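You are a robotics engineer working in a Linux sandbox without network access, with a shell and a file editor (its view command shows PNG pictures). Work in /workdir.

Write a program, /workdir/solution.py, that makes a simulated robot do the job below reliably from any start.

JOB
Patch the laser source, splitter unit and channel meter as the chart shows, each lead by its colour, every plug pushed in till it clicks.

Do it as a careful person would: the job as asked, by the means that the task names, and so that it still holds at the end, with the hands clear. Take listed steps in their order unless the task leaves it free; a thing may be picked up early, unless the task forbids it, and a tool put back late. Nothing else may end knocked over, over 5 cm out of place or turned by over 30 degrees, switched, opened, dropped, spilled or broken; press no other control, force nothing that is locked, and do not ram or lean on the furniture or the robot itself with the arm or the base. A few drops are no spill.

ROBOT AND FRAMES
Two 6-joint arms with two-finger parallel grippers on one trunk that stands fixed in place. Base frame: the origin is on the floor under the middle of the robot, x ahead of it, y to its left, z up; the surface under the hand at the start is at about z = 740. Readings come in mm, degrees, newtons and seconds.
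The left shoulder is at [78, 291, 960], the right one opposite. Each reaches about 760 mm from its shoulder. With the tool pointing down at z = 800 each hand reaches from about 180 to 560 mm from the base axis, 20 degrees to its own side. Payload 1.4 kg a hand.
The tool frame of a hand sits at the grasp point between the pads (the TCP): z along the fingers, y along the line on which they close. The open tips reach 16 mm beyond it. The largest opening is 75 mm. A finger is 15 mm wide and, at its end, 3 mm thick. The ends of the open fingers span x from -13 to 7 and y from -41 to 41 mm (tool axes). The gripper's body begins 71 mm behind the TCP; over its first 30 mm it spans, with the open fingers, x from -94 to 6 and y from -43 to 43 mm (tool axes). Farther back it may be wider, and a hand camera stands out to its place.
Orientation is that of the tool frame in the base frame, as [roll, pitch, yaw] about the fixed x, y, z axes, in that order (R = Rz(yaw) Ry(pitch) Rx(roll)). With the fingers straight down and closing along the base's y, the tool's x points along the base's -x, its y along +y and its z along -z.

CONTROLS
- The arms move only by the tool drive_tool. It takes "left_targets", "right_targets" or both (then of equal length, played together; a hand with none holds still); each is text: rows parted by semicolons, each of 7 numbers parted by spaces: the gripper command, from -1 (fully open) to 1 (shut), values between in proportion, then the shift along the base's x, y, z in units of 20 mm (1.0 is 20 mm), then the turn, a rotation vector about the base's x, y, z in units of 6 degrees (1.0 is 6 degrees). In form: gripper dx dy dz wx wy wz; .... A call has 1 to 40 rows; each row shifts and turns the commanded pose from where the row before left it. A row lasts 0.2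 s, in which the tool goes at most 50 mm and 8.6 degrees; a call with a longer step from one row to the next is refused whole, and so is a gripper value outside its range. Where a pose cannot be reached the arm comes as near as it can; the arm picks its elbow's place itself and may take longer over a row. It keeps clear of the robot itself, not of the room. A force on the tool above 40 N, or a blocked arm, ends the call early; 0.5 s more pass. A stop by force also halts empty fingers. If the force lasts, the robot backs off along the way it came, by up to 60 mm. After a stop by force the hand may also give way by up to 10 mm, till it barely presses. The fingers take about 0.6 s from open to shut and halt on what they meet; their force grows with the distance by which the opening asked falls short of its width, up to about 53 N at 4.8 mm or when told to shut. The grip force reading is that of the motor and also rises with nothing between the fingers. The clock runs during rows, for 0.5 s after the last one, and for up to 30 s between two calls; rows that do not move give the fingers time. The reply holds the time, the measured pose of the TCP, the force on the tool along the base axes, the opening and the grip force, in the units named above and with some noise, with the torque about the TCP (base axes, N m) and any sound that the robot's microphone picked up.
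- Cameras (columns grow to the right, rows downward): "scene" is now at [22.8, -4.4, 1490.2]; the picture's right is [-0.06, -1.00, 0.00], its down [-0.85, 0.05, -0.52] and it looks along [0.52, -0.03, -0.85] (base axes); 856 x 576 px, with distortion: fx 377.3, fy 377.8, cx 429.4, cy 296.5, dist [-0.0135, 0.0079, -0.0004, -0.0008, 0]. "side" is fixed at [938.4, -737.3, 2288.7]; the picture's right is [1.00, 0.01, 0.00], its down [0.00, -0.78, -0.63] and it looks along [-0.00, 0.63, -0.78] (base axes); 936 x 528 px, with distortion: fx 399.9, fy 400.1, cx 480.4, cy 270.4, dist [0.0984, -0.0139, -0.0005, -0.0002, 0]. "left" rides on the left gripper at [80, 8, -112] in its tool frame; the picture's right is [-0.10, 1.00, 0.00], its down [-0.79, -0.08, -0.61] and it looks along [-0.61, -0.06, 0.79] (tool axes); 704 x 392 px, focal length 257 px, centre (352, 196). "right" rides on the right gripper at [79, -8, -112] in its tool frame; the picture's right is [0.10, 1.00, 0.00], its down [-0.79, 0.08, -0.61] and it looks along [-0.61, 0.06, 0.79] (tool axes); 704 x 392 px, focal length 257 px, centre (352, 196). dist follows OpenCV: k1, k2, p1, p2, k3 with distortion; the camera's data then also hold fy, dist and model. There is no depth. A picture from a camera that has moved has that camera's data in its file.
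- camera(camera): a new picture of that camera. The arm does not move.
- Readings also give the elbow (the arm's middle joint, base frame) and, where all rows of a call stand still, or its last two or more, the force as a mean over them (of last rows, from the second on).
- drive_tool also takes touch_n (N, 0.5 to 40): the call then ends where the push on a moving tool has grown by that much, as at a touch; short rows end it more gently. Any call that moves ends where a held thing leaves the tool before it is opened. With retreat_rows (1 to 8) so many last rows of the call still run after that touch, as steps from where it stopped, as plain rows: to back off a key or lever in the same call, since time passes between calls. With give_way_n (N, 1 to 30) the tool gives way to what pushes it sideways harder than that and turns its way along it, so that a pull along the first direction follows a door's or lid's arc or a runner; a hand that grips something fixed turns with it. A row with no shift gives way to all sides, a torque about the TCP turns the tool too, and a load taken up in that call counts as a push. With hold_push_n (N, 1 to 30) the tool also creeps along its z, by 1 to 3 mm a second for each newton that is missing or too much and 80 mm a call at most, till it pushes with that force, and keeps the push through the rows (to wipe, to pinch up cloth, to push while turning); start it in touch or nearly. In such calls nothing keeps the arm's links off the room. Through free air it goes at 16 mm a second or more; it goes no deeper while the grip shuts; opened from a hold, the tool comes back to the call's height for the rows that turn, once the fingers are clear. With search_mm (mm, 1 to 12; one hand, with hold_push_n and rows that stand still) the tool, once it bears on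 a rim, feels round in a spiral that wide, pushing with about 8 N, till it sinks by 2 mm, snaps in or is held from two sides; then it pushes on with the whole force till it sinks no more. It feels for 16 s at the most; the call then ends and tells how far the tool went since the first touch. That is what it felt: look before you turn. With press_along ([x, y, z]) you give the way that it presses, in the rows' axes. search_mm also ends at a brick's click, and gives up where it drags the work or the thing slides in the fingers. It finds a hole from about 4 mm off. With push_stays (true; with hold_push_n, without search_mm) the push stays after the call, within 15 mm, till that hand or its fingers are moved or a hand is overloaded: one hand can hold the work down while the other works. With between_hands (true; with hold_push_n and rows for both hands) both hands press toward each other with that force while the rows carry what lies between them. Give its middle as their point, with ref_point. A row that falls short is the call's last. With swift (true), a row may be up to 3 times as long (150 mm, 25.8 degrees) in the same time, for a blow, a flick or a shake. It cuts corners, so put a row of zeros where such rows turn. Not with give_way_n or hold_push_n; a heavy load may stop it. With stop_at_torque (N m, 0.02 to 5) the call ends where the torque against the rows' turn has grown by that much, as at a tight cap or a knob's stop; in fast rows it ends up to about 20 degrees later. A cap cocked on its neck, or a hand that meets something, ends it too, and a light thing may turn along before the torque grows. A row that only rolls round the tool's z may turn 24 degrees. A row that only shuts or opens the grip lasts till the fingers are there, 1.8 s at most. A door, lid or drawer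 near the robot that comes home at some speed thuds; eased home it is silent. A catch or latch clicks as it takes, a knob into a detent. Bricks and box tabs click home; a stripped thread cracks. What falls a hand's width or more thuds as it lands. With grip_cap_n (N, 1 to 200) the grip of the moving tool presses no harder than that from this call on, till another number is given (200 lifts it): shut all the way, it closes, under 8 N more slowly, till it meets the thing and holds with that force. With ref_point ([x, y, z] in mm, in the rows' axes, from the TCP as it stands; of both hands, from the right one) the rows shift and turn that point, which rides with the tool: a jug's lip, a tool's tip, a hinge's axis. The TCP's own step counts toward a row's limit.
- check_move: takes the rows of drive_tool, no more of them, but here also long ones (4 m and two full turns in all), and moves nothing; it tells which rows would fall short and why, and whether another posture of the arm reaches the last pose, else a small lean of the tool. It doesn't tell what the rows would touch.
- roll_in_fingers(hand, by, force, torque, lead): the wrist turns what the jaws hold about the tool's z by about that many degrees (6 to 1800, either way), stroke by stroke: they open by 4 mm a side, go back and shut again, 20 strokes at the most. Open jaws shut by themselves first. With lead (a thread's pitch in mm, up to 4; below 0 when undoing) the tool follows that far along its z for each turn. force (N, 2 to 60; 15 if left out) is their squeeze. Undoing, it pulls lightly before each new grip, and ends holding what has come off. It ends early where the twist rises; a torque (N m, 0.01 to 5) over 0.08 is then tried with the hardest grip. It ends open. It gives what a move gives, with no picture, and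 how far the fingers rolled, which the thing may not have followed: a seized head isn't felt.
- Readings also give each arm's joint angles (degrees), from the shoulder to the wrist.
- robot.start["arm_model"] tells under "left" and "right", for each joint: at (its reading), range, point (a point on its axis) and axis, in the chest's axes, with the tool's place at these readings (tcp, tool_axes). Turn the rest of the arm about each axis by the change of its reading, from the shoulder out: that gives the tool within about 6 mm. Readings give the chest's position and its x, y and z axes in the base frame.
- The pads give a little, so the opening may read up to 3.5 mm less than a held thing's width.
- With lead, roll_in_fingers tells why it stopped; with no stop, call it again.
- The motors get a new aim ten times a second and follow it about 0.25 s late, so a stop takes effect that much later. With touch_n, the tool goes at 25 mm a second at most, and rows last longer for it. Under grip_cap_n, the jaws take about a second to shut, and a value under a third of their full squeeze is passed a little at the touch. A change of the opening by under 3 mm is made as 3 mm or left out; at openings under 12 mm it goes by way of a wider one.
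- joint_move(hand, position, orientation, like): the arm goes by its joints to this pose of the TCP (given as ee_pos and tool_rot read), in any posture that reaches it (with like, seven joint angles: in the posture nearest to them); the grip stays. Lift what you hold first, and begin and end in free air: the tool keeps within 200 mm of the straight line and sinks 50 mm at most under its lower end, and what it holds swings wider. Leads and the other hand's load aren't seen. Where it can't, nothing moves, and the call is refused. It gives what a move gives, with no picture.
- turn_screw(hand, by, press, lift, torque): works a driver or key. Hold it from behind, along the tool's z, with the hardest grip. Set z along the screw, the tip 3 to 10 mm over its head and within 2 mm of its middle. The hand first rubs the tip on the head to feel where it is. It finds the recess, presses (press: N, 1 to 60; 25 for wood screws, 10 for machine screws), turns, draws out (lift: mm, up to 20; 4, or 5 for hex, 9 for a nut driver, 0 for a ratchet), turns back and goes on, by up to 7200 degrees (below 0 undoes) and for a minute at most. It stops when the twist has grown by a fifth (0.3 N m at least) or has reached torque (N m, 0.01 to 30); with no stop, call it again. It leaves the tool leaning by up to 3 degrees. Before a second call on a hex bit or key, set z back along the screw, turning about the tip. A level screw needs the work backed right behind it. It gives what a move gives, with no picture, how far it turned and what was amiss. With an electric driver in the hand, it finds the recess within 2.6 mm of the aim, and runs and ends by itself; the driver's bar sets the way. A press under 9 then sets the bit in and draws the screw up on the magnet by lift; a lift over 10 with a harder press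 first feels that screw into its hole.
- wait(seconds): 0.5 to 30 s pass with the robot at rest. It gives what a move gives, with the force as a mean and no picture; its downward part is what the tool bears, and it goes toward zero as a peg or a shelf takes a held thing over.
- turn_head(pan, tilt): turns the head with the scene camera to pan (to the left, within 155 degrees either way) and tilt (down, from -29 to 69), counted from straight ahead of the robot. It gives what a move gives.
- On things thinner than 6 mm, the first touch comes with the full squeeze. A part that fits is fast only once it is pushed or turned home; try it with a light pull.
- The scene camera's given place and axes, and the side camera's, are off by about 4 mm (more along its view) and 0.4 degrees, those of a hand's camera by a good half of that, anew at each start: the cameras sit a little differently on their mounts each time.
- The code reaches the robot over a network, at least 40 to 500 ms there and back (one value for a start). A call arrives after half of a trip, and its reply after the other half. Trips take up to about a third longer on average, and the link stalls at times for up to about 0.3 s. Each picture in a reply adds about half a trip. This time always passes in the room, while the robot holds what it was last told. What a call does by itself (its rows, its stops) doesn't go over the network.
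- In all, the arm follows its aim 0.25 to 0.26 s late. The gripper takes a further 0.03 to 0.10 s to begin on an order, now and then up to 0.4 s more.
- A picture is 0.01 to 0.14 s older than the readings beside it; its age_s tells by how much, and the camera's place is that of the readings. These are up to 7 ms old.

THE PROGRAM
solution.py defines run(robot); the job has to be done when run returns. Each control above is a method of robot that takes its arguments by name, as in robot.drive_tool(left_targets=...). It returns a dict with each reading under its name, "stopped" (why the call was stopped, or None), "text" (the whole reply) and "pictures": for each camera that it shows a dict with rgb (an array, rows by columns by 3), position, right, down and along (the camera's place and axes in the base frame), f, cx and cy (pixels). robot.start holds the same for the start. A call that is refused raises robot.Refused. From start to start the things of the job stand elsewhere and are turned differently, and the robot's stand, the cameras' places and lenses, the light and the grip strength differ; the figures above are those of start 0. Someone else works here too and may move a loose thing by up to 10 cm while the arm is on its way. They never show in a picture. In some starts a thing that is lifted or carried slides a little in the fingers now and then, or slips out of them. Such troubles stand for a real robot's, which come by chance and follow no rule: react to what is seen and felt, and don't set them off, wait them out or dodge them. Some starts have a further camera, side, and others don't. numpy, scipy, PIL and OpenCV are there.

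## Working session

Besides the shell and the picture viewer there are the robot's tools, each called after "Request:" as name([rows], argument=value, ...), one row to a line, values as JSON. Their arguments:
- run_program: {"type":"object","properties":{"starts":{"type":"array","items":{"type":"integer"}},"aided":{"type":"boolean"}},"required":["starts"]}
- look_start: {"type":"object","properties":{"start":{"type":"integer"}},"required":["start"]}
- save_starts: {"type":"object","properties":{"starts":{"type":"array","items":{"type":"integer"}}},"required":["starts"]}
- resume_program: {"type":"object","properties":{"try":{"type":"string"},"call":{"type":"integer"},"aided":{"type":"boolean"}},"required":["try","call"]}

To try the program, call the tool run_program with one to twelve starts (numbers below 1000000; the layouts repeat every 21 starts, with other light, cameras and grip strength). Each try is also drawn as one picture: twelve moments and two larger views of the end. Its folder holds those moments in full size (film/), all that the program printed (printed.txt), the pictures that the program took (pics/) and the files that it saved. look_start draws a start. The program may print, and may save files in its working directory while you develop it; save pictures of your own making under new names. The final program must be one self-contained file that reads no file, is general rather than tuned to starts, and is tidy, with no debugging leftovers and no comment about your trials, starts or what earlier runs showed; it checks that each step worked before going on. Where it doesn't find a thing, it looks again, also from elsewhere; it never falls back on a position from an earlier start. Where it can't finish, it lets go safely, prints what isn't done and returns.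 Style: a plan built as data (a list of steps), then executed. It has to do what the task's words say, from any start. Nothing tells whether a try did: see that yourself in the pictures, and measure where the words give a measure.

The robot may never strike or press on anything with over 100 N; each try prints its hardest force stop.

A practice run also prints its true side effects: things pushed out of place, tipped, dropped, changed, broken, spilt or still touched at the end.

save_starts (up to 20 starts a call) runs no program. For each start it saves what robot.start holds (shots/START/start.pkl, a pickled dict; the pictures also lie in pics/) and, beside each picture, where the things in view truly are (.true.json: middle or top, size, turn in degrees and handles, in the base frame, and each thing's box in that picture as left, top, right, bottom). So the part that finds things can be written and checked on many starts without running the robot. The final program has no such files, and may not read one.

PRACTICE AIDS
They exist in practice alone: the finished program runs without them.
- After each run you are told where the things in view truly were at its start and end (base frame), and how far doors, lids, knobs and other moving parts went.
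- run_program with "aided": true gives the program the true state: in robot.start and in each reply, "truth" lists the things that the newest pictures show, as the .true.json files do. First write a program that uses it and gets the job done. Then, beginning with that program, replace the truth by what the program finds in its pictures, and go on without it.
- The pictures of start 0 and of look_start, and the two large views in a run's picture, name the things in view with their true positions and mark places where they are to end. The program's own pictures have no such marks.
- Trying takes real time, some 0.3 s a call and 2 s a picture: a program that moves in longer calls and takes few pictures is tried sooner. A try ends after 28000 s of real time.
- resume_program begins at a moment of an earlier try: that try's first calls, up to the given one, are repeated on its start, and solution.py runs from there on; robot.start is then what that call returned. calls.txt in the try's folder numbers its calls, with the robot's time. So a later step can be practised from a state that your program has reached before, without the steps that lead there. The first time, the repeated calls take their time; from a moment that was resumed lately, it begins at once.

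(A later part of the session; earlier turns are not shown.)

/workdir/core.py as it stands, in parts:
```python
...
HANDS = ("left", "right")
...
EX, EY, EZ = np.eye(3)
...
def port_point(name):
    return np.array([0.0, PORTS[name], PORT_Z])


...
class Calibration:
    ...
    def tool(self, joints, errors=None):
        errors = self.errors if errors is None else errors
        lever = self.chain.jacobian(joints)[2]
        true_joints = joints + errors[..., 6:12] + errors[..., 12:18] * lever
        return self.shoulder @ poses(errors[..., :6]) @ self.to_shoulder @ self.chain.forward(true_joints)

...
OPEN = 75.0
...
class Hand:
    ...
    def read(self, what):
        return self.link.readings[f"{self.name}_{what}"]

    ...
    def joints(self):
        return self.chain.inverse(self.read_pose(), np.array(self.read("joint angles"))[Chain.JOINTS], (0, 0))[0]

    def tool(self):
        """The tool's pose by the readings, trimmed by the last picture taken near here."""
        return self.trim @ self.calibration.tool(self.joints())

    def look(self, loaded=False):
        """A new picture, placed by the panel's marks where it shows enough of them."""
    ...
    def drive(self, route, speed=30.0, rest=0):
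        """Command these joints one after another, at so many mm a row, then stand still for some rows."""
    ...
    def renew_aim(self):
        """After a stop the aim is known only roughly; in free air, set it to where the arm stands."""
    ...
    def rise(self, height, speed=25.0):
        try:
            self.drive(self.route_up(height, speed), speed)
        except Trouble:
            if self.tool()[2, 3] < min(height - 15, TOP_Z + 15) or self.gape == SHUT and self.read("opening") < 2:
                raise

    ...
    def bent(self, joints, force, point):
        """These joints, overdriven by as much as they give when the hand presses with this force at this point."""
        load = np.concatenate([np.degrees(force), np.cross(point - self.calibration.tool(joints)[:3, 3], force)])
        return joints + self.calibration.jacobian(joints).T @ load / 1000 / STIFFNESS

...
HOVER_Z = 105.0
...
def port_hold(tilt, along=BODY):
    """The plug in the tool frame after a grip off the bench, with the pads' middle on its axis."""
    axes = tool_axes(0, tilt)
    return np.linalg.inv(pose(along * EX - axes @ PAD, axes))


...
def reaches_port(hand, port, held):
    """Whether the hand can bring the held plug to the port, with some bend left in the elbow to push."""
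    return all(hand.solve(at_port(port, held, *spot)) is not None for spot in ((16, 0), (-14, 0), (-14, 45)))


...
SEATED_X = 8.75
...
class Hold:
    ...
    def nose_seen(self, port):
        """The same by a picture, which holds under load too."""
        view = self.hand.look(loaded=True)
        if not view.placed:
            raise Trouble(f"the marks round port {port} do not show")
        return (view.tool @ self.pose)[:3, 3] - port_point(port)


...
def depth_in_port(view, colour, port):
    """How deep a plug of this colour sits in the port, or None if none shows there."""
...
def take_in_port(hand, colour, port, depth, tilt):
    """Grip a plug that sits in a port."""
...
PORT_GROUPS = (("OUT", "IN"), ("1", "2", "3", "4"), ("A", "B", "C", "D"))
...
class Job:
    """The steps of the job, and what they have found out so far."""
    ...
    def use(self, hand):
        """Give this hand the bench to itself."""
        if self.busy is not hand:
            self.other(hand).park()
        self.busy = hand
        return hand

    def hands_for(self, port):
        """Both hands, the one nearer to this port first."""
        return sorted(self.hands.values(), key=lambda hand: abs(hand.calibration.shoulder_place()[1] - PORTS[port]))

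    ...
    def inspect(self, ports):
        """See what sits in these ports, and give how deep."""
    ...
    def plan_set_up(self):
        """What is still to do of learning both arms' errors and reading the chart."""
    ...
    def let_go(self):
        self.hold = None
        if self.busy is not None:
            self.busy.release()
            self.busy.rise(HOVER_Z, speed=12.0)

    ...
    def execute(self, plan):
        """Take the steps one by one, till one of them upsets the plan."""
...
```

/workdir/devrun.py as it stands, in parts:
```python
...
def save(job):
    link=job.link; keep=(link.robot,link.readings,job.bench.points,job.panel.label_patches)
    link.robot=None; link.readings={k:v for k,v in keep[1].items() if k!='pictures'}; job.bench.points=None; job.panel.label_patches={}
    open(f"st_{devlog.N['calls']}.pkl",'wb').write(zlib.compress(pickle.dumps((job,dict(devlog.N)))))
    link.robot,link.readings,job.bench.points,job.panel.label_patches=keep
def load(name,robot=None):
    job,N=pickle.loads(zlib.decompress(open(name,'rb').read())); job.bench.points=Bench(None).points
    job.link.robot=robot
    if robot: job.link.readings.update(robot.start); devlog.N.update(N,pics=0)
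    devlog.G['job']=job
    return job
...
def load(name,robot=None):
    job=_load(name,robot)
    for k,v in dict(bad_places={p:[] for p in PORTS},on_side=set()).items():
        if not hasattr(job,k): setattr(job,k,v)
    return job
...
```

```bash
cd /workdir && cat build.sh; echo ----; cat final.sh; echo ----; cat devrun.py; echo ----; cat devlog.py | head -60; ls runs/059_start212 | head -50; tail -3 runs/060_start223/calls.txt; tail -3 runs/058_start212/calls.txt; ls runs/060_start223/pics | tail -12; ls runs/058_start212/pics | tail -8
```

```text
# sh build.sh            -> practice solution.py ; sh build.sh STATE [code] -> resume wrapper
cd /workdir; cat src/*.py > core.py
python3 - "$@" <<'P'
import sys
a=''.join(','+repr(x) for x in sys.argv[1:])
open('solution.py','w').write(f"import sys; sys.path.insert(0,'/workdir')\nimport devrun\ndef run(robot): devrun.run(robot{a})\n")
P
----
# self-contained solution.py without the practice hooks
cd /workdir; cat src/*.py | grep -v "^ *LOG(" > solution.py; grep -n "LOG\|TRUTH\|SAVE" solution.py; python3 -c "import ast;ast.parse(open('solution.py').read())"
----
"""practice wrapper: logs, saved states, resume (resume.txt: state file [python statements])"""
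import sys,os,zlib,pickle,shutil; sys.path.insert(0,'/workdir')
import core,devlog
from core import *
core.LOG=LOG=devlog.LOG; core.TRUTH=TRUTH=devlog.TRUTH; core.SAVE=devlog.SAVE
devlog.hook(vars(core))
def save(job):
    link=job.link; keep=(link.robot,link.readings,job.bench.points,job.panel.label_patches)
    link.robot=None; link.readings={k:v for k,v in keep[1].items() if k!='pictures'}; job.bench.points=None; job.panel.label_patches={}
    open(f"st_{devlog.N['calls']}.pkl",'wb').write(zlib.compress(pickle.dumps((job,dict(devlog.N)))))
    link.robot,link.readings,job.bench.points,job.panel.label_patches=keep
def load(name,robot=None):
    job,N=pickle.loads(zlib.decompress(open(name,'rb').read())); job.bench.points=Bench(None).points
    job.link.robot=robot
    if robot: job.link.readings.update(robot.start); devlog.N.update(N,pics=0)
    devlog.G['job']=job
    return job
for _n in ('hover','press','put_down','plug_in'):
    def _w(f):
        def g(self,*a,**k):
            if self.link.robot and not (f.__name__=='press' and a[0] in self.home): save(self)
            return f(self,*a,**k)
        return g
    setattr(Job,_n,_w(getattr(Job,_n)))
def run(robot,state=None,code='job.work()'):
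    shutil.copy('/workdir/core.py','core_used.py')
    try:
        if state is None: return core.run(robot)
        job=load('/workdir/runs/'+state,robot); exec(code,dict(globals(),job=job))
    finally: devlog.SAVE(devlog.G['job'])
_load=load
def load(name,robot=None):
    job=_load(name,robot)
    for k,v in dict(bad_places={p:[] for p in PORTS},on_side=set()).items():
        if not hasattr(job,k): setattr(job,k,v)
    return job
_load2=load
def load(name,robot=None):
    job=_load2(name,robot)
    if not hasattr(job.link,'adrift'): job.link.adrift=set()
    job.bad_places={p:[x if isinstance(x,tuple) else (x,35) for x in v] for p,v in job.bad_places.items()}
    return job
_load3=load
def load(name,robot=None):
    job=_load3(name,robot)
    if not hasattr(job,'brushings'): job.brushings=Counter()
    return job
_load4=load
def load(name,robot=None):
    job=_load4(name,robot); job.upset=False
    return job
def faults(rate):
    """practice only: let the plug fall now and then while it is carried"""
    follow=Hold.follow; rng=[]
    def f(self,route,speed):
        hand=self.hand
        if not rng: rng.append(np.random.default_rng(int(abs(hand.link.robot.start['left_ee_pos'][0])*10))); rng.append(0)
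        if len(route)>2 and hand.gape==SHUT and rng[1]<3 and rng[0].random()<rate:
            rng[1]+=1
            follow(self,route[:rng[0].integers(1,len(route)+1)],speed)
            hand.set_gape(26); hand.set_gape(SHUT); hand.link.adrift=set(HANDS)
            LOG('TROUBLE FAULT drop',self.colour,(hand.tool()@self.pose)[:3,3],hand.read('opening'))
            raise Trouble('the arm stopped: dropped')
        follow(self,route,speed)
    Hold.follow=f
----
import pickle,numpy as np,time,types
np.set_printoptions(precision=2,suppress=True,linewidth=200)
_f=None; N=dict(calls=0,pics=0,t=0)
def LOG(*a):
    global _f
    _f=_f or open('dev.txt','w')
    print(f"[{N['calls']:4d} p{N['pics']:3d} {N['t']:5.0f}]",*[round(float(x),2) if isinstance(x,(float,np.floating)) else x for x in a],file=_f,flush=True)
V=[]
def hook(g):
    Link,Hand=g['Link'],g['Hand']; call=Link.call; look=Hand.look
    def c(self,control,**a):
        if N['calls']>1600: raise RuntimeError('practice cap')
        N['calls']+=1; r=call(self,control,**a); N['t']=self.readings.get('time',0); N['pics']+=control=='camera'
        for l in r.get('text','').splitlines():
            if l.startswith('heard') and 'snap' not in l: LOG('   !',l)
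        return r
    def l(self,loaded=False):
        v=look(self,loaded); t=self.link.readings.get('truth')
        V.append(dict(n=N['pics'],hand=self.name,camera=v.camera.copy(),tool=v.tool.copy(),placed=v.placed,white=self.white,opening=self.read('opening'),filled=dict(self.panel.filled),truth=t,joints=v.joints))
        return v
    drive=Hand.drive; D=[]
    def d(self,route,speed=30.0,rest=0):
        try: return drive(self,route,speed,rest)
        finally:
            if not D: D.append(open('drv.txt','w'))
            q=self.joints(); T=self.chain.forward(np.array([self.aim,q]))
            print(N['calls'],self.name[0],speed,'q',q.round(1),'aim-q',(self.aim-q).round(2),'at',self.tool()[:3,3].round(1),'lag',(T[0,:3,3]-T[1,:3,3]).round(1),'F',self.read('ft_force'),file=D[0],flush=True)
    Link.call=c; Hand.look=l; Hand.drive=d
    if 'Job' in g:
        init=g['Job'].__init__
        def i(self,r): init(self,r); G['job']=self
        g['Job'].__init__=i
def SAVE(job):
    pickle.dump(V,open('views.pkl','wb')); LOG('home',len(job.home),'missing',[p for p in job.chart if p not in job.home],'cpu',time.process_time())
G={}
def TRUTH(colour,p):
    j=G.get('job')
    if j is None: return ''
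    t=j.link.readings.get('truth',[]); t=t.get('things',[]) if isinstance(t,dict) else t
    c=(p@[-26.5,0,0,1])[:3]+j.panel_guess
    t=[x for x in t if x['name']==colour+' test plug']
    if not t: return ''
    x=min(t,key=lambda x:np.linalg.norm(x['centre']-c))
    return 'T(%d %d %d y%d t%d z%d-%d)'%(*x['centre'],(x['yaw']+270)%360-180,x['tilt'],*x['foot_top_z'])
calls.txt
core_used.py
dev.txt
drv.txt
film
film.png
pics
printed.txt
solution.py
st_136.pkl
st_148.pkl
st_204.pkl
st_215.pkl
st_262.pkl
st_276.pkl
st_309.pkl
st_327.pkl
st_374.pkl
st_387.pkl
st_417.pkl
st_43.pkl
st_431.pkl
st_465.pkl
st_479.pkl
st_511.pkl
st_522.pkl
st_553.pkl
st_567.pkl
st_59.pkl
st_67.pkl
st_70.pkl
st_82.pkl
views.pkl
1296 1495.0 s drive_tool
1297 1496.2 s drive_tool
1298 1499.7 s drive_tool
816 931.3 s drive_tool
817 932.3 s drive_tool
818 935.9 s drive_tool
973_left.json
973_left.png
978_left.json
978_left.png
982_right.json
982_right.png
992_right.json
992_right.png
993_left.json
993_left.png
999_right.json
999_right.png
862_left.json
862_left.png
864_left.json
864_left.png
866_left.json
866_left.png
871_right.json
871_right.png
```

```bash
cd /workdir && sed -n 1,54p solution.py; sed -n 975,1040p solution.py; cat runs/060_start223/pics/$(ls runs/060_start223/pics | grep json | tail -1)
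```

```text
"""Patch the laser source, splitter unit and channel meter as the chart shows.

All work is done in the panel frame: its origin lies on the bench under the mouth of
splitter port 2, x points into the units, y to the left and z up (mm). The arms' readings
are off by millimetres and degrees, so each arm first learns its own errors from pictures
of the ports, and goes on learning from every later picture of them.

The job is a list of steps, made by the plan_ methods of Job and run by Job.execute: read the
chart, find the plugs, then for each port take a plug of its colour, bring it into the mouth
and push till the latch clicks. At the end every port is looked at, and what is amiss is
planned anew.
"""
import copy
from collections import Counter, namedtuple
from contextlib import suppress
from functools import lru_cache
from itertools import product

import cv2
import numpy as np
from scipy.spatial.transform import Rotation

HANDS = ("left", "right")

# The units: the ports along their row, and where the faces lie.
PORTS = {"OUT": 160.0, "IN": 76.0, "1": 38.0, "2": 0.0, "3": -38.0, "4": -76.0,
         "A": -146.0, "B": -184.0, "C": -222.0, "D": -260.0}
PORT_Z = 41.5
MOUTH = (10.8, 9.4)
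FRONT_X = 14.2
TOP_Z = 77.5
LABEL_Z = 62.0
EX, EY, EZ = np.eye(3)
PANEL_GUESS = np.array([500.0, 0.0, 740.0])
# Straight edges: a point, the way along, the way across, and whether it gets brighter across.
EDGES = ([((FRONT_X, y, 73.45), EY, EZ, 1) for y in (57, 19, -19, -57, -165, -203, -241)]
         + [((FRONT_X, y, 6.9), EY, EZ, 1) for y in (76, 57, 19, -19, -57, -76)]
         + [((210.0, y, TOP_Z), EY, EX, 1) for y in (-140, -170, -200)])


class Trouble(Exception):
    """A step did not work; the message says what was seen or felt."""


class Hopeless(Trouble):
    """Trying the step again at once would change nothing."""


class Snagged(Trouble):
    """A lead has come taut."""


# ---------------------------------------------------------------- poses

                     ((-200, 50, 130), 0, 20)]


def find_panel(hand, guess):
    """Look along the bench until the row of ports shows, and take a first fix from it."""
    for x, y, z in ((-160, 60, 170), (-160, 180, 170), (-160, -60, 170), (-120, 120, 150), (-200, 0, 200)):
        hand.calibration = Calibration(hand.chain, hand.mount, guess)
        tool = pose((x, hand.side * y - 0.5 * guess[1], z), tool_axes(0, 38))
        if hand.solve(tool) is None:
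            continue
        hand.go(tool)
        view = hand.look()
        sightings = find_port_row(view)
        if sightings:
            kept = fit_camera(view, sightings, *hand.calibration.expect(view.joints))
            if len(kept) >= 14:
                hand.calibration.learn(view, kept, rounds=4)
                return
    raise Trouble(f"the {hand.name} camera does not find the row of ports")


def learn_fingertips(hand, views):
    """Tie the camera's seat to the open fingers, whose tips show in all its pictures."""
    lights = [view.rgb.max(2) for view in views]
    lights += [np.max(lights, axis=0)] * 3
    view = views[0].without_pixels()
    view.camera = hand.calibration.seat()
    sightings = []
    for point in (FINGERTIP, FINGERTIP * [1, -1, 1]):
        pixels = [pixel for pixel in (fingertip_pixel(view, light, point) for light in lights) if pixel is not None]
        if not pixels:
            raise Trouble(f"the {hand.name} camera does not show the fingertips")
        sightings += point_sightings(point, np.median(pixels, axis=0), 0.7)
    hand.calibration.finger_sightings = (view, np.array(sightings))
    hand.calibration.refit(2)


def calibrate(hand, guess):
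    """Learn an arm's errors, its camera's colour cast and the look of the labels."""
    find_panel(hand, guess)
    middle = np.clip(hand.calibration.shoulder_place()[1] - hand.side * 270, -220, 100)
    views = []
    for (x, y, z), yaw, tilt in CALIBRATION_POSES:
        tool = pose((x, middle + hand.side * y, z), tool_axes(hand.side * yaw, tilt))
        if hand.solve(tool) is not None:
            hand.go(tool)
            views.append(hand.look())
            hand.calibration.refit(1)
    views = [view for view in views if view.placed]
    if len(views) < 4:
        raise Trouble(f"the {hand.name} camera shows the ports from too few places")
    learn_fingertips(hand, views)
    for view in views:
        view.camera, covariance = hand.calibration.expect(view.joints)
        if hand.panel.locate(view, covariance) is not None:
            hand.panel.collect_labels(view)
    hand.panel.settle_labels()
    bench = np.vstack([view.rgb[10:60, 200:500].reshape(-1, 3) for view in views])
    hand.white = np.median(bench, axis=0)


# ---------------------------------------------------------------- the chart

def read_chart(view):
    """The colour of each port, from the ten lines that leave the chart's row of ports."""
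    face, pixels = view.flatten(view.rgb, (340, -50, 140), -EY, -turn("y", 25) @ EZ, (640, 220), 1.0)
{"position": [266.0, -103.5, 892.4], "right": [-0.0876, 0.6722, 0.7351], "down": [0.3697, -0.6634, 0.6506], "along": [0.925, 0.3288, -0.1905], "f": 257.1, "cx": 352.0, "cy": 196.0, "age_s": 0.034}
```

```bash
cd /workdir && cat > latch.py <<'E'
"""practice only: is a plug latched at the end of an earlier try? push and listen, then pull"""
import sys; sys.path.insert(0,'/workdir')
import devrun,devlog
from devrun import *
def setup(robot):
    job=Job(robot); job.execute(job.plan_set_up()); devrun.save(job); print(job.chart)
def test(robot,state,ports):
    job=devrun.load('/workdir/runs/'+state,robot)
    job.panel.filled=dict(job.chart); job.busy=None; job.link.adrift=set(HANDS)
    for h in job.hands.values():
        h.aim=h.joints(); h.gape=OPEN; h.trim=np.eye(4); h.renew_aim()
    for g in PORT_GROUPS: print('depths',{k:round(float(v),2) for k,v in job.inspect(g).items()})
    for port in ports:
        try:
            hand,tilt=[(hand,tilt) for tilt in (50,42,35) for hand in job.hands_for(port) if reaches_port(hand,port,port_hold(tilt))][0]
            depth=job.inspect([port]).get(port,SEATED_X)
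            job.use(hand).rise(HOVER_Z)
            hold=job.hold=take_in_port(hand,job.chart[port],port,depth,tilt)
            print(port,'gripped',hand.read('opening'),'nose',hold.nose_seen(port).round(2))
            base=hand.aim
            def seen():
                v=hand.look(loaded=True); d=depth_in_port(v,job.chart[port],port)
                return (v.tool@hold.pose)[:3,3].round(2)-port_point(port), None if d is None else round(float(d),2)
            for f in (-4,0,12,20,28,34,0,-4,-7,-10,-14,-18,-22,-27):
                with suppress(Trouble): hand.drive([hand.bent(base,f*EX,port_point(port))]+([base] if f>15 else []),speed=12.0)
                n,d=seen()
                print('  ',port,'force',f,'nose',n.round(2),'depth',d,'clicks',job.link.clicks-hold.clicks_before,'F',hand.read('ft_force'),[l for l in job.link.readings.get('text','').splitlines() if l.startswith('heard')])
                if n[0]<-8: break
            hand.drive([hand.joints()],speed=12.0)
            job.let_go()
        except Trouble as t:
            print(port,t); job.let_go()
E
cat src/*.py > core.py
printf "import sys; sys.path.insert(0,'/workdir')\nimport latch\ndef run(robot): latch.setup(robot)\n" > solution.py
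```

```text
(no output)
```

Request:
run_program(starts=[223,212], aided=true)

```text
start 223: the program ran to its end; ended at 41 s after 36 calls; force stops 0; side effects: none; picture: runs/061_start223/film.png
truly, at the start (base frame, mm): red test lead middle [311.0, -3.0, 742.0]; red test plug middle [304.0, 225.0, 745.0], turned 2.0 degrees; red test plug middle [319.0, -232.0, 745.0], turned -178.0 degrees; yellow test lead middle [393.0, 153.0, 742.0]; yellow test plug middle [388.0, 382.0, 745.0], turned 1.0 degrees; yellow test plug middle [397.0, -75.0, 745.0], turned -179.0 degrees; blue test lead middle [375.0, 30.0, 742.0]; blue test plug middle [378.0, 259.0, 745.0], turned -1.0 degrees; blue test plug middle [372.0, -198.0, 745.0], turned 179.0 degrees; green test lead middle [498.0, 141.0, 742.0]; green test plug middle [498.0, 369.0, 745.0], turned 0.0 degrees; green test plug middle [499.0, -88.0, 745.0], turned -180.0 degrees; orange test lead middle [478.0, 29.0, 742.0]; orange test plug middle [471.0, 258.0, 745.0], turned 2.0 degrees; orange test plug middle [486.0, -199.0, 745.0], turned -178.0 degrees
truly, at the end (base frame, mm): red test lead middle [311.0, -3.0, 742.0]; red test plug middle [304.0, 225.0, 745.0], turned 2.0 degrees; red test plug middle [319.0, -232.0, 745.0], turned -178.0 degrees; yellow test lead middle [393.0, 153.0, 742.0]; yellow test plug middle [388.0, 382.0, 745.0], turned 1.0 degrees; yellow test plug middle [397.0, -75.0, 745.0], turned -179.0 degrees; blue test lead middle [375.0, 30.0, 742.0]; blue test plug middle [378.0, 259.0, 745.0], turned -1.0 degrees; blue test plug middle [372.0, -198.0, 745.0], turned 179.0 degrees; green test lead middle [498.0, 141.0, 742.0]; green test plug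 middle [498.0, 369.0, 745.0], turned 0.0 degrees; green test plug middle [499.0, -88.0, 745.0], turned -180.0 degrees; orange test lead middle [478.0, 29.0, 742.0]; orange test plug middle [471.0, 258.0, 745.0], turned 2.0 degrees; orange test plug middle [486.0, -199.0, 745.0], turned -178.0 degrees
{'OUT': 'yellow', 'IN': 'yellow', '1': 'blue', '2': 'orange', '3': 'green', '4': 'red', 'A': 'orange', 'B': 'red', 'C': 'blue', 'D': 'green'}

start 212: the program ran to its end; ended at 41 s after 36 calls; force stops 0; side effects: none; picture: runs/061_start212/film.png
truly, at the start (base frame, mm): red test lead middle [323.0, -50.0, 742.0]; red test plug middle [320.0, 179.0, 745.0], turned 1.0 degrees; red test plug middle [327.0, -278.0, 745.0], turned -179.0 degrees; yellow test lead middle [392.0, 135.0, 742.0]; yellow test plug middle [383.0, 363.0, 745.0], turned 2.0 degrees; yellow test plug middle [400.0, -93.0, 745.0], turned -178.0 degrees; blue test lead middle [361.0, 40.0, 742.0]; blue test plug middle [362.0, 269.0, 745.0], turned 0.0 degrees; blue test plug middle [360.0, -189.0, 745.0], turned 180.0 degrees; green test lead middle [471.0, -63.0, 742.0]; green test plug middle [482.0, 165.0, 745.0], turned -3.0 degrees; green test plug middle [461.0, -291.0, 745.0], turned 177.0 degrees; orange test lead middle [457.0, 107.0, 742.0]; orange test plug middle [458.0, 335.0, 745.0], turned 0.0 degrees; orange test plug middle [453.0, -121.0, 747.0], turned 177.0 degrees; splice deck middle [360.0, -690.0, 746.0], turned -93.0 degrees
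truly, at the end (base frame, mm): red test lead middle [323.0, -50.0, 742.0]; red test plug middle [320.0, 179.0, 745.0], turned 1.0 degrees; red test plug middle [327.0, -278.0, 745.0], turned -179.0 degrees; yellow test lead middle [392.0, 135.0, 742.0]; yellow test plug middle [383.0, 363.0, 745.0], turned 2.0 degrees; yellow test plug middle [400.0, -93.0, 745.0], turned -178.0 degrees; blue test lead middle [361.0, 40.0, 742.0]; blue test plug middle [362.0, 269.0, 745.0], turned 0.0 degrees; blue test plug middle [360.0, -189.0, 745.0], turned 180.0 degrees; green test lead middle [471.0, -63.0, 742.0]; green test plug middle [482.0, 165.0, 745.0], turned -3.0 degrees; green test plug middle [461.0, -291.0, 745.0], turned 177.0 degrees; orange test lead middle [457.0, 107.0, 742.0]; orange test plug middle [458.0, 335.0, 745.0], turned 0.0 degrees; orange test plug middle [453.0, -121.0, 747.0], turned 177.0 degrees
{'OUT': 'yellow', 'IN': 'yellow', '1': 'blue', '2': 'orange', '3': 'green', '4': 'red', 'A': 'orange', 'B': 'red', 'C': 'blue', 'D': 'green'}
```

```bash
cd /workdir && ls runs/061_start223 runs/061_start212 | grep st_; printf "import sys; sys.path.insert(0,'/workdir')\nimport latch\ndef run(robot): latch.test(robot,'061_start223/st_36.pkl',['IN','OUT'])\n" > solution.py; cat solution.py
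```

```text
st_36.pkl
st_36.pkl
import sys; sys.path.insert(0,'/workdir')
import latch
def run(robot): latch.test(robot,'061_start223/st_36.pkl',['IN','OUT'])
```

Request:
resume_program(try="060_start223", call=1298, aided=true)

```text
start 223: the program ran to its end; ended at 1625 s after 99 calls; force stops 0; side effects: none; picture: runs/062_start223/film.png
truly, at the start (base frame, mm): red test lead middle [311.0, -3.0, 742.0]; red test plug middle [304.0, 225.0, 745.0], turned 2.0 degrees; red test plug middle [319.0, -232.0, 745.0], turned -178.0 degrees; yellow test lead middle [393.0, 153.0, 742.0]; yellow test plug middle [388.0, 382.0, 745.0], turned 1.0 degrees; yellow test plug middle [397.0, -75.0, 745.0], turned -179.0 degrees; blue test lead middle [375.0, 30.0, 742.0]; blue test plug middle [378.0, 259.0, 745.0], turned -1.0 degrees; blue test plug middle [372.0, -198.0, 745.0], turned 179.0 degrees; green test lead middle [498.0, 141.0, 742.0]; green test plug middle [498.0, 369.0, 745.0], turned 0.0 degrees; green test plug middle [499.0, -88.0, 745.0], turned -180.0 degrees; orange test lead middle [478.0, 29.0, 742.0]; orange test plug middle [471.0, 258.0, 745.0], turned 2.0 degrees; orange test plug middle [486.0, -199.0, 745.0], turned -178.0 degrees
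truly, at the end (base frame, mm): red test lead middle [374.0, -44.0, 762.0]; red test plug middle [488.0, -1.0, 782.0], turned -90.0 degrees; red test plug middle [488.0, -109.0, 782.0], turned 90.0 degrees; yellow test lead middle [404.0, 118.0, 753.0]; yellow test plug middle [488.0, 235.0, 782.0], turned -90.0 degrees; yellow test plug middle [468.0, 156.0, 745.0], turned -67.0 degrees; blue test lead middle [393.0, -9.0, 757.0]; blue test plug middle [488.0, 113.0, 782.0], turned -90.0 degrees; blue test plug middle [488.0, -147.0, 782.0], turned -90.0 degrees; green test lead middle [425.0, -24.0, 773.0]; green test plug middle [488.0, 37.0, 782.0], turned -90.0 degrees; green test plug middle [488.0, -185.0, 782.0], turned -90.0 degrees; orange test lead middle [411.0, -11.0, 763.0]; orange test plug middle [488.0, 75.0, 782.0], turned -90.0 degrees; orange test plug middle [488.0, -71.0, 782.0], turned 90.0 degrees; patch chart middle [848.0, 66.0, 873.0], turned -89.0 degrees
depths {'OUT': 9.4, 'IN': 8.67}
depths {'1': 9.29, '2': 8.07, '3': 8.99, '4': 9.18}
depths {'A': 8.68, 'B': 9.26, 'C': 9.51, 'D': 10.02}
IN gripped 10.5 nose [ 8.45  0.19 -0.02]
   IN force -4 nose [ 8.47  0.23 -0.08] depth 11.07 clicks 0 F [0.4, 0.4, 3.9] []
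   IN force 0 nose [ 8.48  0.25 -0.08] depth 8.96 clicks 0 F [-0.7, -0.4, 1.3] []
   IN force 12 nose [ 8.77  0.3  -0.05] depth 11.32 clicks 0 F [-12.9, 0.7, 2.0] []
   IN force 20 nose [ 8.74  0.34 -0.06] depth 9.32 clicks 0 F [-2.7, 0.7, 1.8] []
   IN force 28 nose [ 8.73  0.37 -0.04] depth 6.16 clicks 0 F [-0.3, -1.0, 2.1] []
   IN force 34 nose [ 8.69  0.43 -0.09] depth 8.1 clicks 0 F [-1.8, -0.8, 1.0] []
   IN force 0 nose [ 8.76  0.41 -0.04] depth 4.06 clicks 0 F [-2.4, -0.1, 3.6] []
   IN force -4 nose [ 8.74  0.41 -0.02] depth 5.29 clicks 0 F [-0.3, 0.1, -0.8] []
   IN force -7 nose [ 8.74  0.43 -0.02] depth 3.56 clicks 0 F [2.0, 0.1, 2.5] []
   IN force -10 nose [ 8.7   0.43 -0.02] depth 8.31 clicks 0 F [6.0, -2.2, 2.3] []
   IN force -14 nose [7.59 0.4  0.  ] depth 4.0 clicks 0 F [10.5, -0.4, 0.9] []
   IN force -18 nose [-23.09   5.36 -21.03] depth None clicks 0 F [0.8, -1.4, -0.7] []
OUT gripped 10.1 nose [ 8.35  0.75 -0.41]
   OUT force -4 nose [ 8.17  0.85 -0.42] depth 11.43 clicks 0 F [-0.5, 0.4, 2.4] []
   OUT force 0 nose [ 8.38  0.78 -0.43] depth 12.88 clicks 0 F [-1.5, 1.5, 1.2] []
   OUT force 12 nose [ 8.52  0.76 -0.44] depth None clicks 0 F [-13.1, 0.9, 1.5] []
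   OUT force 20 nose [ 8.33  0.86 -0.45] depth None clicks 0 F [-5.7, 0.3, 2.6] []
   OUT force 28 nose [ 8.27  0.95 -0.45] depth None clicks 0 F [-4.6, 0.5, 1.1] []
   OUT force 34 nose [ 8.3   0.92 -0.47] depth None clicks 0 F [-0.6, -1.5, 1.1] []
   OUT force 0 nose [ 8.29  0.96 -0.4 ] depth None clicks 0 F [-2.1, -0.1, 1.2] []
   OUT force -4 nose [ 8.28  0.97 -0.44] depth None clicks 0 F [1.8, -1.0, 1.7] []
   OUT force -7 nose [ 8.21  0.99 -0.44] depth None clicks 0 F [2.8, -0.8, 1.8] []
   OUT force -10 nose [ 8.17  0.99 -0.41] depth 16.45 clicks 0 F [9.8, -2.2, -0.1] []
   OUT force -14 nose [ 7.66  1.2  -0.36] depth None clicks 0 F [13.2, -1.3, 0.2] []
   OUT force -18 nose [ 8.25  0.91 -0.43] depth None clicks 0 F [-3.9, 0.4, 5.4] []
   OUT force -22 nose [ 8.1   0.95 -0.46] depth 9.69 clicks 0 F [-7.2, 0.7, 8.0] []
   OUT force -27 nose [ 7.91  0.93 -0.47] depth None clicks 0 F [-7.6, 0.8, 8.7] []
```

```bash
cd /workdir; printf "import sys; sys.path.insert(0,'/workdir')\nimport latch\ndef run(robot): latch.test(robot,'061_start212/st_36.pkl',['IN'])\n" > solution.py; cat solution.py
```

```text
import sys; sys.path.insert(0,'/workdir')
import latch
def run(robot): latch.test(robot,'061_start212/st_36.pkl',['IN'])
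```

Request:
resume_program(try="058_start212", call=818, aided=true)

```text
start 212: the program ran to its end; ended at 1012 s after 55 calls; force stops 0; side effects: none; picture: runs/063_start212/film.png
truly, at the start (base frame, mm): red test lead middle [323.0, -50.0, 742.0]; red test plug middle [320.0, 179.0, 745.0], turned 1.0 degrees; red test plug middle [327.0, -278.0, 745.0], turned -179.0 degrees; yellow test lead middle [392.0, 135.0, 742.0]; yellow test plug middle [383.0, 363.0, 745.0], turned 2.0 degrees; yellow test plug middle [400.0, -93.0, 745.0], turned -178.0 degrees; blue test lead middle [361.0, 40.0, 742.0]; blue test plug middle [362.0, 269.0, 745.0], turned 0.0 degrees; blue test plug middle [360.0, -189.0, 745.0], turned 180.0 degrees; green test lead middle [471.0, -63.0, 742.0]; green test plug middle [482.0, 165.0, 745.0], turned -3.0 degrees; green test plug middle [461.0, -291.0, 745.0], turned 177.0 degrees; orange test lead middle [457.0, 107.0, 742.0]; orange test plug middle [458.0, 335.0, 745.0], turned 0.0 degrees; orange test plug middle [453.0, -121.0, 747.0], turned 177.0 degrees; splice deck middle [360.0, -690.0, 746.0], turned -93.0 degrees
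truly, at the end (base frame, mm): red test lead middle [370.0, -56.0, 760.0]; red test plug middle [488.0, -1.0, 782.0], turned -90.0 degrees; red test plug middle [488.0, -109.0, 782.0], turned -90.0 degrees; yellow test lead middle [368.0, 159.0, 752.0]; yellow test plug middle [488.0, 235.0, 782.0], turned -90.0 degrees; yellow test plug middle [450.0, 157.0, 745.0], turned -61.0 degrees; blue test lead middle [386.0, -6.0, 757.0]; blue test plug middle [488.0, 113.0, 782.0], turned -90.0 degrees; blue test plug middle [488.0, -147.0, 782.0], turned -90.0 degrees; green test lead middle [393.0, -80.0, 757.0]; green test plug middle [488.0, 37.0, 782.0], turned -90.0 degrees; green test plug middle [488.0, -185.0, 782.0], turned -90.0 degrees; orange test lead middle [390.0, 45.0, 759.0]; orange test plug middle [488.0, 75.0, 782.0], turned -90.0 degrees; orange test plug middle [488.0, -71.0, 782.0], turned -90.0 degrees; splice deck middle [360.0, -690.0, 746.0], turned -93.0 degrees
depths {'OUT': 9.1, 'IN': 8.0}
depths {'1': 9.14, '2': 7.88, '3': 9.15, '4': 9.14}
depths {'A': 8.83, 'B': 9.26, 'C': 9.55, 'D': 9.71}
IN gripped 10.4 nose [ 7.61  0.6  -0.03]
   IN force -4 nose [ 7.58  0.57 -0.01] depth 5.26 clicks 0 F [4.1, -0.8, 1.0] []
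   IN force 0 nose [ 7.6   0.54 -0.01] depth 6.4 clicks 0 F [-1.5, -0.2, 1.1] []
   IN force 12 nose [ 7.69  0.5  -0.04] depth None clicks 0 F [-7.1, 0.7, -1.4] []
   IN force 20 nose [8.61 0.44 0.  ] depth None clicks 0 F [0.6, -0.6, -0.1] []
   IN force 28 nose [8.66 0.38 0.01] depth None clicks 0 F [2.5, -0.4, 0.1] []
   IN force 34 nose [ 8.74  0.34 -0.09] depth None clicks 0 F [-7.3, -0.2, 4.0] []
   IN force 0 nose [8.65 0.35 0.05] depth None clicks 0 F [-2.6, 0.4, 3.0] []
   IN force -4 nose [8.6  0.36 0.06] depth 19.45 clicks 0 F [-0.7, 0.5, 1.9] []
   IN force -7 nose [8.52 0.35 0.07] depth None clicks 0 F [5.0, -0.4, 2.0] []
   IN force -10 nose [8.51 0.38 0.09] depth None clicks 0 F [9.8, -0.1, -0.4] []
   IN force -14 nose [7.29 0.35 0.07] depth None clicks 0 F [9.7, 0.1, 1.4] []
   IN force -18 nose [-5.94 -0.16 -5.75] depth None clicks 0 F [-0.9, -0.7, 0.5] []
   IN force -22 nose [-32.33   5.24 -30.7 ] depth 4.33 clicks 0 F [0.7, -1.0, 0.4] []
```

```bash
cd /workdir; sh final.sh; cmp solution.py sol_058.py && echo same; sed -n 155,214p solution.py; sed -n 345,502p solution.py; sed -n 503,632p solution.py
```

```text
same
class View:
    """A hand camera's picture with the camera's pose in the panel frame."""

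    def __init__(self, picture, camera, joints=None):
        self.rgb = np.asarray(picture["rgb"], np.float32)
        self.grey = cv2.cvtColor(self.rgb, cv2.COLOR_RGB2GRAY)
        self.focal = picture["f"]
        self.centre = np.array([picture["cx"], picture["cy"]]) - 0.5
        self.camera, self.joints = camera, joints
        self.tool = self.tints = self.hidden = None
        self.placed = False

    def without_pixels(self):
        bare = copy.copy(self)
        bare.rgb = bare.grey = bare.tints = bare.hidden = None
        return bare

    def project(self, points, camera=None):
        camera = self.camera if camera is None else camera
        local = (np.asarray(points, float) - camera[..., None, :3, 3]) @ camera[..., :3, :3]
        return local[..., :2] / np.maximum(local[..., 2:], 1.0) * self.focal + self.centre

    def pixel(self, point):
        return self.project([point])[0]

    def rays(self, pixels):
        flat = (np.asarray(pixels, float) - self.centre) / self.focal
        return np.concatenate([flat, np.ones_like(flat[..., :1])], -1) @ self.camera[:3, :3].T

    def at_height(self, pixels, height):
        rays = self.rays(pixels)
        return self.camera[:3, 3] + rays * (height - self.camera[2, 3]) / np.minimum(rays[..., 2:], -1e-3)

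    def holds(self, pixels, margin=2):
        size = np.array(self.grey.shape[::-1])
        return np.all((pixels >= margin) & (pixels <= size - 1 - margin), axis=-1)

    def shows(self, pixels):
        """Which of these pixels lie in the picture and are not hidden by the hand itself."""
        held = self.holds(pixels)
        columns, rows = np.moveaxis(np.round(pixels).astype(int) * held[..., None], -1, 0)
        return held & ~self.hidden[rows, columns]

    def sample(self, image, pixels):
        pixels = pixels.astype(np.float32)
        return cv2.remap(image, pixels[..., 0], pixels[..., 1], cv2.INTER_CUBIC)

    def flatten(self, image, middle, right, down, size, step):
        """A flat piece of the world as seen straight on, and the pixels that it came from."""
        columns, rows = ((np.arange(n) - (n - 1) / 2) * step for n in size)
        points = np.asarray(middle, float) + columns[None, :, None] * right + rows[:, None, None] * down
        pixels = self.project(points)
        return self.sample(image, pixels), pixels


def picture_pose(picture):
    axes = np.transpose([picture[name] for name in ("right", "down", "along")])
    return pose(picture["position"], Rotation.from_matrix(axes).as_matrix())


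class Panel:
    """The marks by which a camera is placed: free mouths, edges, and the labels as first seen."""
    LABEL_SIZE = (48, 40)

    def __init__(self):
        self.filled = {}
        self.label_patches = {name: [] for name in PORTS}
        self.labels = {}

    @staticmethod
    def label_point(name):
        return np.array([FRONT_X, PORTS[name], LABEL_Z])

    @staticmethod
    def faces(view, point, least):
        way = point - view.camera[:3, 3]
        return way[0] > least * np.linalg.norm(way)

    def patch_sightings(self, view, radius):
        """Sightings of the mouths and labels within so many millimetres of where they should be."""
        found = []
        for name in PORTS:
            point = port_point(name)
            blur = 0.2 + 0.8 * np.linalg.norm(point - view.camera[:3, 3]) / view.focal
            marks = [] if name in self.filled else [(point, mouth_template(PATCH_STEP, blur), 0.8)]
            if name in self.labels:
                marks.append((self.label_point(name), self.labels[name], 0.85))
            for middle, template, least in marks:
                pixel = match_patch(view, middle, template, radius, least) if self.faces(view, middle, 0.4) else None
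                if pixel is not None:
                    found += point_sightings(middle, pixel)
        return found

    def locate(self, view, covariance):
        """Move the view's camera to where the marks show it to be; give the sightings that agree."""
        expected = view.camera
        lever = np.linalg.norm(port_point("2") - expected[:3, 3])
        spread = np.sqrt(np.trace(covariance[:3, :3]) + np.radians(lever) ** 2 * np.trace(covariance[3:, 3:]))
        sightings = self.patch_sightings(view, np.clip(2.5 * spread, 4, 16))
        if len(sightings) >= 6:
            fit_camera(view, sightings, expected, covariance)
            sightings = self.patch_sightings(view, 2.5)
        if len(sightings) >= 6:
            fit_camera(view, sightings, expected, covariance)
            edges = [match_edge(view, *edge) for edge in EDGES]
            kept = fit_camera(view, sightings + [edge for edge in edges if edge], expected, covariance)
            if np.sum(kept[:, 6] < 0.5) >= max(6, 0.7 * len(sightings)):
                return kept
        view.camera = expected
        return None

    def collect_labels(self, view):
        """Keep the labels that this well-placed view shows from the front, clear of the fingers."""
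        for name in PORTS:
            middle = self.label_point(name)
            patch, pixels = view.flatten(view.grey, middle, -EY, -EZ, self.LABEL_SIZE, PATCH_STEP)
            if self.faces(view, middle, 0.6) and view.shows(pixels).all():
                distance = np.linalg.norm(middle - view.camera[:3, 3])
                self.label_patches[name].append((distance, (patch - patch.mean()) / (patch.std() + 1)))

    def settle_labels(self):
        for name, patches in self.label_patches.items():
            nearest = sorted(patches, key=lambda entry: entry[0])[:3]
            if nearest:
                self.labels[name] = np.median([patch for _, patch in nearest], axis=0).astype(np.float32)


# ---------------------------------------------------------------- an arm's errors

class Calibration:
    """Where an arm's hand truly is in the panel frame, for given readings of its joints.

    The unknowns are the shoulder's pose (6), the joints' offsets (6), their sag under the
    arm's weight (6) and the seat of the camera on the hand (6).
    """
    SPREAD = np.array([100, 200, 8, 0.7, 0.7, 8] + [1.5, 1.5, 1.5, 3, 3, 3] + [0.001, 0.03, 0.05, 0.1, 0.1, 0.1]
                      + [2.5, 2.5, 2.5, 0.3, 0.3, 0.3])
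    SCATTER = np.diag([0.5, 0.5, 0.5, 0.15, 0.15, 0.15]) ** 2

    def __init__(self, chain, mount, panel_guess):
        self.chain, self.mount = chain, mount
        self.to_shoulder = pose(-chain.points[0])
        self.shoulder = pose(chain.points[0] - panel_guess)
        self.errors = np.zeros(len(self.SPREAD))
        self.covariance = np.diag(self.SPREAD ** 2)
        self.views = []
        self.finger_sightings = None

    def tool(self, joints, errors=None):
        errors = self.errors if errors is None else errors
        lever = self.chain.jacobian(joints)[2]
        true_joints = joints + errors[..., 6:12] + errors[..., 12:18] * lever
        return self.shoulder @ poses(errors[..., :6]) @ self.to_shoulder @ self.chain.forward(true_joints)

    def shoulder_place(self):
        return (self.shoulder @ poses(self.errors[:6]))[:3, 3]

    def jacobian(self, joints):
        tools = np.array([self.tool(joints + nudge) for nudge in np.vstack([np.zeros(6), 0.01 * np.eye(6)])])
        return gap(tools[0], tools[1:]).T / 0.01

    def seat(self, errors=None):
        """The camera's pose in the tool frame."""
        return self.mount @ poses((self.errors if errors is None else errors)[..., 18:])

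    def trials(self):
        return self.errors + np.vstack([np.zeros(len(self.SPREAD)), 0.001 * np.eye(len(self.SPREAD))])

    def camera(self, joints):
        """The camera's pose, and how that moves with each unknown."""
        trials = self.trials()
        cameras = self.tool(joints, trials) @ self.seat(trials)
        return cameras[0], gap(cameras[0], cameras[1:]).T / 0.001

    def expect(self, joints):
        camera, slope = self.camera(joints)
        return camera, slope @ self.covariance @ slope.T + self.SCATTER

    def joints_for(self, tool, guess):
        """The readings at which the tool truly has this pose, and by how much it falls short."""
        joints = np.array(guess, float)
        for _ in range(6):
            wanted = self.chain.forward(joints) @ np.linalg.inv(self.tool(joints)) @ tool
            joints, miss = self.chain.inverse(wanted, joints)
            if miss > 60 or np.abs(gap(self.tool(joints), tool)).max() < 0.03:
                break
        return joints, np.abs(gap(self.tool(joints), tool) * [1, 1, 1, 3, 3, 3]).max()

    def learn(self, view, sightings, rounds=1):
        self.views.append((view.without_pixels(), sightings))
        self.refit(rounds)

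    def refit(self, rounds):
        """Fit the unknowns to all the views so far, by least squares."""
        nudges = np.vstack([np.zeros(6), 0.01 * np.eye(6)])
        for _ in range(rounds):
            information = np.diag(self.SPREAD ** -2.0)
            pull = -information @ self.errors
            for view, sightings in self.views:
                camera, slope = self.camera(view.joints)
                misses = sighting_misses(view, sightings, moved(camera, nudges))
                rates = (misses[1:] - misses[0]) / 0.01
                loosen = np.linalg.inv(np.eye(6) + rates @ rates.T @ self.SCATTER)
                information += slope.T @ loosen @ rates @ rates.T @ slope
                pull -= slope.T @ loosen @ rates @ misses[0]
            if self.finger_sightings:
                misses = sighting_misses(*self.finger_sightings, self.seat(self.trials()))
                rates = (misses[1:] - misses[0]) / 0.001
                information += rates @ rates.T
                pull -= rates @ misses[0]
            self.covariance = np.linalg.inv(information)
            self.errors = self.errors + self.covariance @ pull


# ---------------------------------------------------------------- a plug in a picture

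HUES = {"red": 2.0, "orange": 21.0, "yellow": 56.0, "green": 143.0, "blue": -138.0}


def block(front, back, width, height, chamfer):
    """The corners of a bar with cut edges."""
    ring = [(y * (width / 2 - cut), z * (height / 2 - chamfer + cut))
            for y in (-1, 1) for z in (-1, 1) for cut in (0, chamfer)]
    ends = [(y * (width / 2 - chamfer), z * (height / 2 - chamfer)) for y in (-1, 1) for z in (-1, 1)]
    return np.array([(x, *spot) for x in (front - chamfer, back + chamfer) for spot in ring]
                    + [(x, *spot) for x in (front, back) for spot in ends])


def cone(front, back, front_radius, back_radius):
    angles = np.arange(16) * np.pi / 8
    return np.array([(x, radius * np.cos(angle), radius * np.sin(angle))
                     for x, radius in ((front, front_radius), (back, back_radius)) for angle in angles])


# The plug's frame: the origin in the middle of the nose's end, x forward, z up as it lies.
PLUG_PARTS = [block(0, -9.2, 8.5, 7.1, 0.3), block(-9.2, -30.8, 11, 9.8, 0.8), cone(-30.8, -55, 3.75, 1.95)]
PARTS_ON_SIDE = [part[:, [0, 2, 1]] for part in PLUG_PARTS]
PLUG_MIDDLE = np.array([-18.0, 0.0, 0.0])
BOOT_END = np.array([-55.0, 0.0, 0.0])
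LYING_Z = 4.9
LYING_SPREADS = (6, 6, 0.6, 1, 2, 12)
WORK_AREA = [(-320, -560, 0), (130, 370, 10)]


def heading(frame):
    return np.degrees(np.arctan2(frame[1, 0], frame[0, 0]))


def apart(plug, other):
    return np.linalg.norm(place(plug, PLUG_MIDDLE) - place(other, PLUG_MIDDLE))


def tints(rgb, white):
    """For each lead colour, how strongly each pixel shows it."""
    red, green, blue = np.moveaxis(rgb * (white.mean() / white), -1, 0)
    chroma = np.dstack([red - (green + blue) / 2, 0.866 * (green - blue)]).astype(np.float32)
    smooth = cv2.GaussianBlur(chroma, (0, 0), 0.8)
    hue = np.degrees(np.arctan2(smooth[..., 1], smooth[..., 0]))
    offs = np.array([np.abs(wrapped(hue - own)) for own in HUES.values()])
    return {colour: np.maximum(chroma @ np.float32([np.cos(np.radians(own)), np.sin(np.radians(own))]), 0)
            * (off <= np.minimum(offs.min(0), 22)) for (colour, own), off in zip(HUES.items(), offs)}


def coloured(view, colour):
    """The pixels that are more than half covered by something of this colour."""
    tint = view.tints[colour]
    return (tint > 8 + 0.15 * view.grey) & (tint > 0.4 * cv2.dilate(tint, np.ones((3, 3))))


def outline(view, plug, parts, front):
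    """Points of the plug, behind this front, that make its outline in this view, and the outward way at each."""
    corners = [view.project(place(plug, part)).astype(np.float32) for part in parts]
    hulls = [cv2.convexHull(pixels, returnPoints=False)[:, 0] for pixels in corners]
    points, normals = [], []
    for index, (part, pixels, hull) in enumerate(zip(parts, corners, hulls)):
        others = [corners[other][hulls[other]] for other in range(len(hulls)) if other != index]
        for first, second in zip(hull, np.roll(hull, -1)):
            way = pixels[second] - pixels[first]
            count = min(int(np.linalg.norm(way) / 1.5), 12)
            for share in (np.arange(count) + 0.5) / max(count, 1):
                normal = np.array([way[1], -way[0]]) / np.linalg.norm(way)
                beyond = tuple(map(float, pixels[first] + share * way + normal))
                point = part[first] + share * (part[second] - part[first])
                if -54 < point[0] < front and all(cv2.pointPolygonTest(other, beyond, True) < -1 for other in others):
                    points.append(point)
                    normals.append(normal)
    return np.reshape(points, (-1, 3)), np.reshape(normals, (-1, 2))


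def outline_sightings(view, colour, plug, radius, parts, front):
    """Sightings of the plug's outline within so many pixels of where it should be, and how many were sought."""
    points, normals = outline(view, plug, parts, front)
    starts = view.project(place(plug, points))
    offsets = np.arange(-radius - 1.5, radius + 1.6, 0.5)
    pixels = starts[:, None] + offsets[:, None] * normals[:, None]
    shown = view.holds(pixels).all(1)
    found = []
    if shown.any():
        profiles = view.sample(view.tints[colour], pixels[shown])
        for point, normal, start, profile in zip(points[shown], normals[shown], starts[shown], profiles):
            inside, outside = profile[:-6], profile[6:]
            level = (inside + outside) / 2
            crossings = np.nonzero((inside > 10) & (outside < 0.35 * inside)
                                   & (profile[3:-3] >= level) & (profile[4:-2] < level))[0]
            if len(crossings):
                at = crossings[np.argmin(np.abs(offsets[crossings + 3]))]
                offset = offsets[at + 3] + 0.5 * (profile[at + 3] - level[at]) / (profile[at + 3] - profile[at + 4])
                found.append([*point, *normal, normal @ start + offset, 0.5 if point[0] > -31.5 else 1.0])
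    return np.reshape(found, (-1, 7)), len(points)


def fit_plug(view, colour, expected, spreads, radii, parts=PLUG_PARTS, front=1.0):
    """The plug's pose near the expected one, and the share of its outline that shows there.

    The spreads are those of shifts along, and turns about, the plug's own axes.
    """
    axes = np.kron(np.eye(2), expected[:3, :3])
    covariance = axes @ np.diag(np.square(spreads)) @ axes.T
    plug, share = expected, 0.0
    for radius in radii:
        sightings, sought = outline_sightings(view, colour, plug, radius, parts, front)
        if len(sightings) < 6:
            return plug, 0.0

        def misses_at(plugs):
            return sighting_misses(view, sightings, np.linalg.inv(plugs) @ view.camera)

        plug = fit_pose(misses_at, plug, expected, covariance, (2.0 * radius, radius, 1.5))
        share = np.sum(np.abs(misses_at(plug)) < 1.7) / sought
    return plug, share


def fit_lying(view, colour, expected, spreads, radii):
    """The same for a plug on the bench, with the share counted out of what other leads leave open.

    The plug may lie on its narrow side and so seem farther off than it is.
    """
    plug, share = fit_plug(view, colour, expected, spreads, radii)
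    other, other_share = fit_plug(view, colour, expected, spreads, radii, PARTS_ON_SIDE)
    if plug[2, 3] < expected[2, 3] - 0.6 and other_share > share - 0.03 and other[2, 3] < LYING_Z + 1.5:
        plug, share = other, other_share
    silhouette = draw_parts(view, [place(plug, part) for part in PLUG_PARTS], view.grey.shape) > 0
    covered = sum(coloured(view, lead)[silhouette].sum() for lead in HUES if lead != colour)
    return plug, share / max(1 - covered / max(silhouette.sum(), 1), 0.5)


def draw_parts(view, parts, shape, corner=(0, 0)):
    """The silhouette of some convex parts, in a picture whose top left pixel is the view's corner."""
```

```bash
cd /workdir && python3 - <<'E'
import os,json
r='runs/058_start212'
c=[l.split() for l in open(r+'/calls.txt')]
pics=sorted([f for f in os.listdir(r+'/pics') if f.endswith('.png')],key=lambda f:(int(f.split('_')[0]),f))
print(len(c),sum(x[3]=='camera' for x in c),len(pics),pics[:12])
print(''.join({'camera':'c','drive_tool':'d','joint_move':'J'}.get(x[3],'?') for x in c))
E
```

```text
818 195 199 ['000_left.png', '000_right.png', '000_scene.png', '000_side.png', '003_left.png', '005_left.png', '008_left.png', '010_left.png', '012_left.png', '014_left.png', '017_left.png', '019_left.png']
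ddcdcdcdcdcdcdcdcdcddcdcdcdcdcdcdcdcdcdcddcdcddcdddddddcdddddddddddcdcddcdddddcddcdddddcddcdcddddcdcdddddddddJdcdcddcddddcddcddddddcddcdcdcdcddddcdcdddddcddcdcdcdcddddcdcdddcddcdcdcddddcdcddddcddcdcdcdcddddcdcdddddddcdcddcdddddcdddddcddddddddddddddddddcddcdcdcdcddddcdcddddddcddcdcddddcdcddddcddcdcdcdcddddcdcdddddddcddJdcddcdddddcddcdddddddcddcdcdcdcddddcdcddddddcddcdcdcdcddddcdcddddddcddcdcdcddddcdcdddddddddcdddcddcddddcddddddddddddddddddcddcdddddddddcddddddddddddddddcddcddddddddcddddddcddddddddddddddddddcddcdcddddcdcddddddcddcdcdcdcddddcdcddddddddcdddcddcdddddcddcddddddddcddcdcdcdcddddcdcdddddddddcdddcddcdddddcddddddcdddddddddddddddddddddddcddcdcddddcdcddddddddcdddcddcdddddcddcddddddcddcdcddddcdcdddddddcdcddcddddcddcddddddddcddcdcddddcdcdddddddcdddcddcdddddcddcddddddcddcdcdcdcddddcdcddddddddJdcdcdcddJdcddd
```

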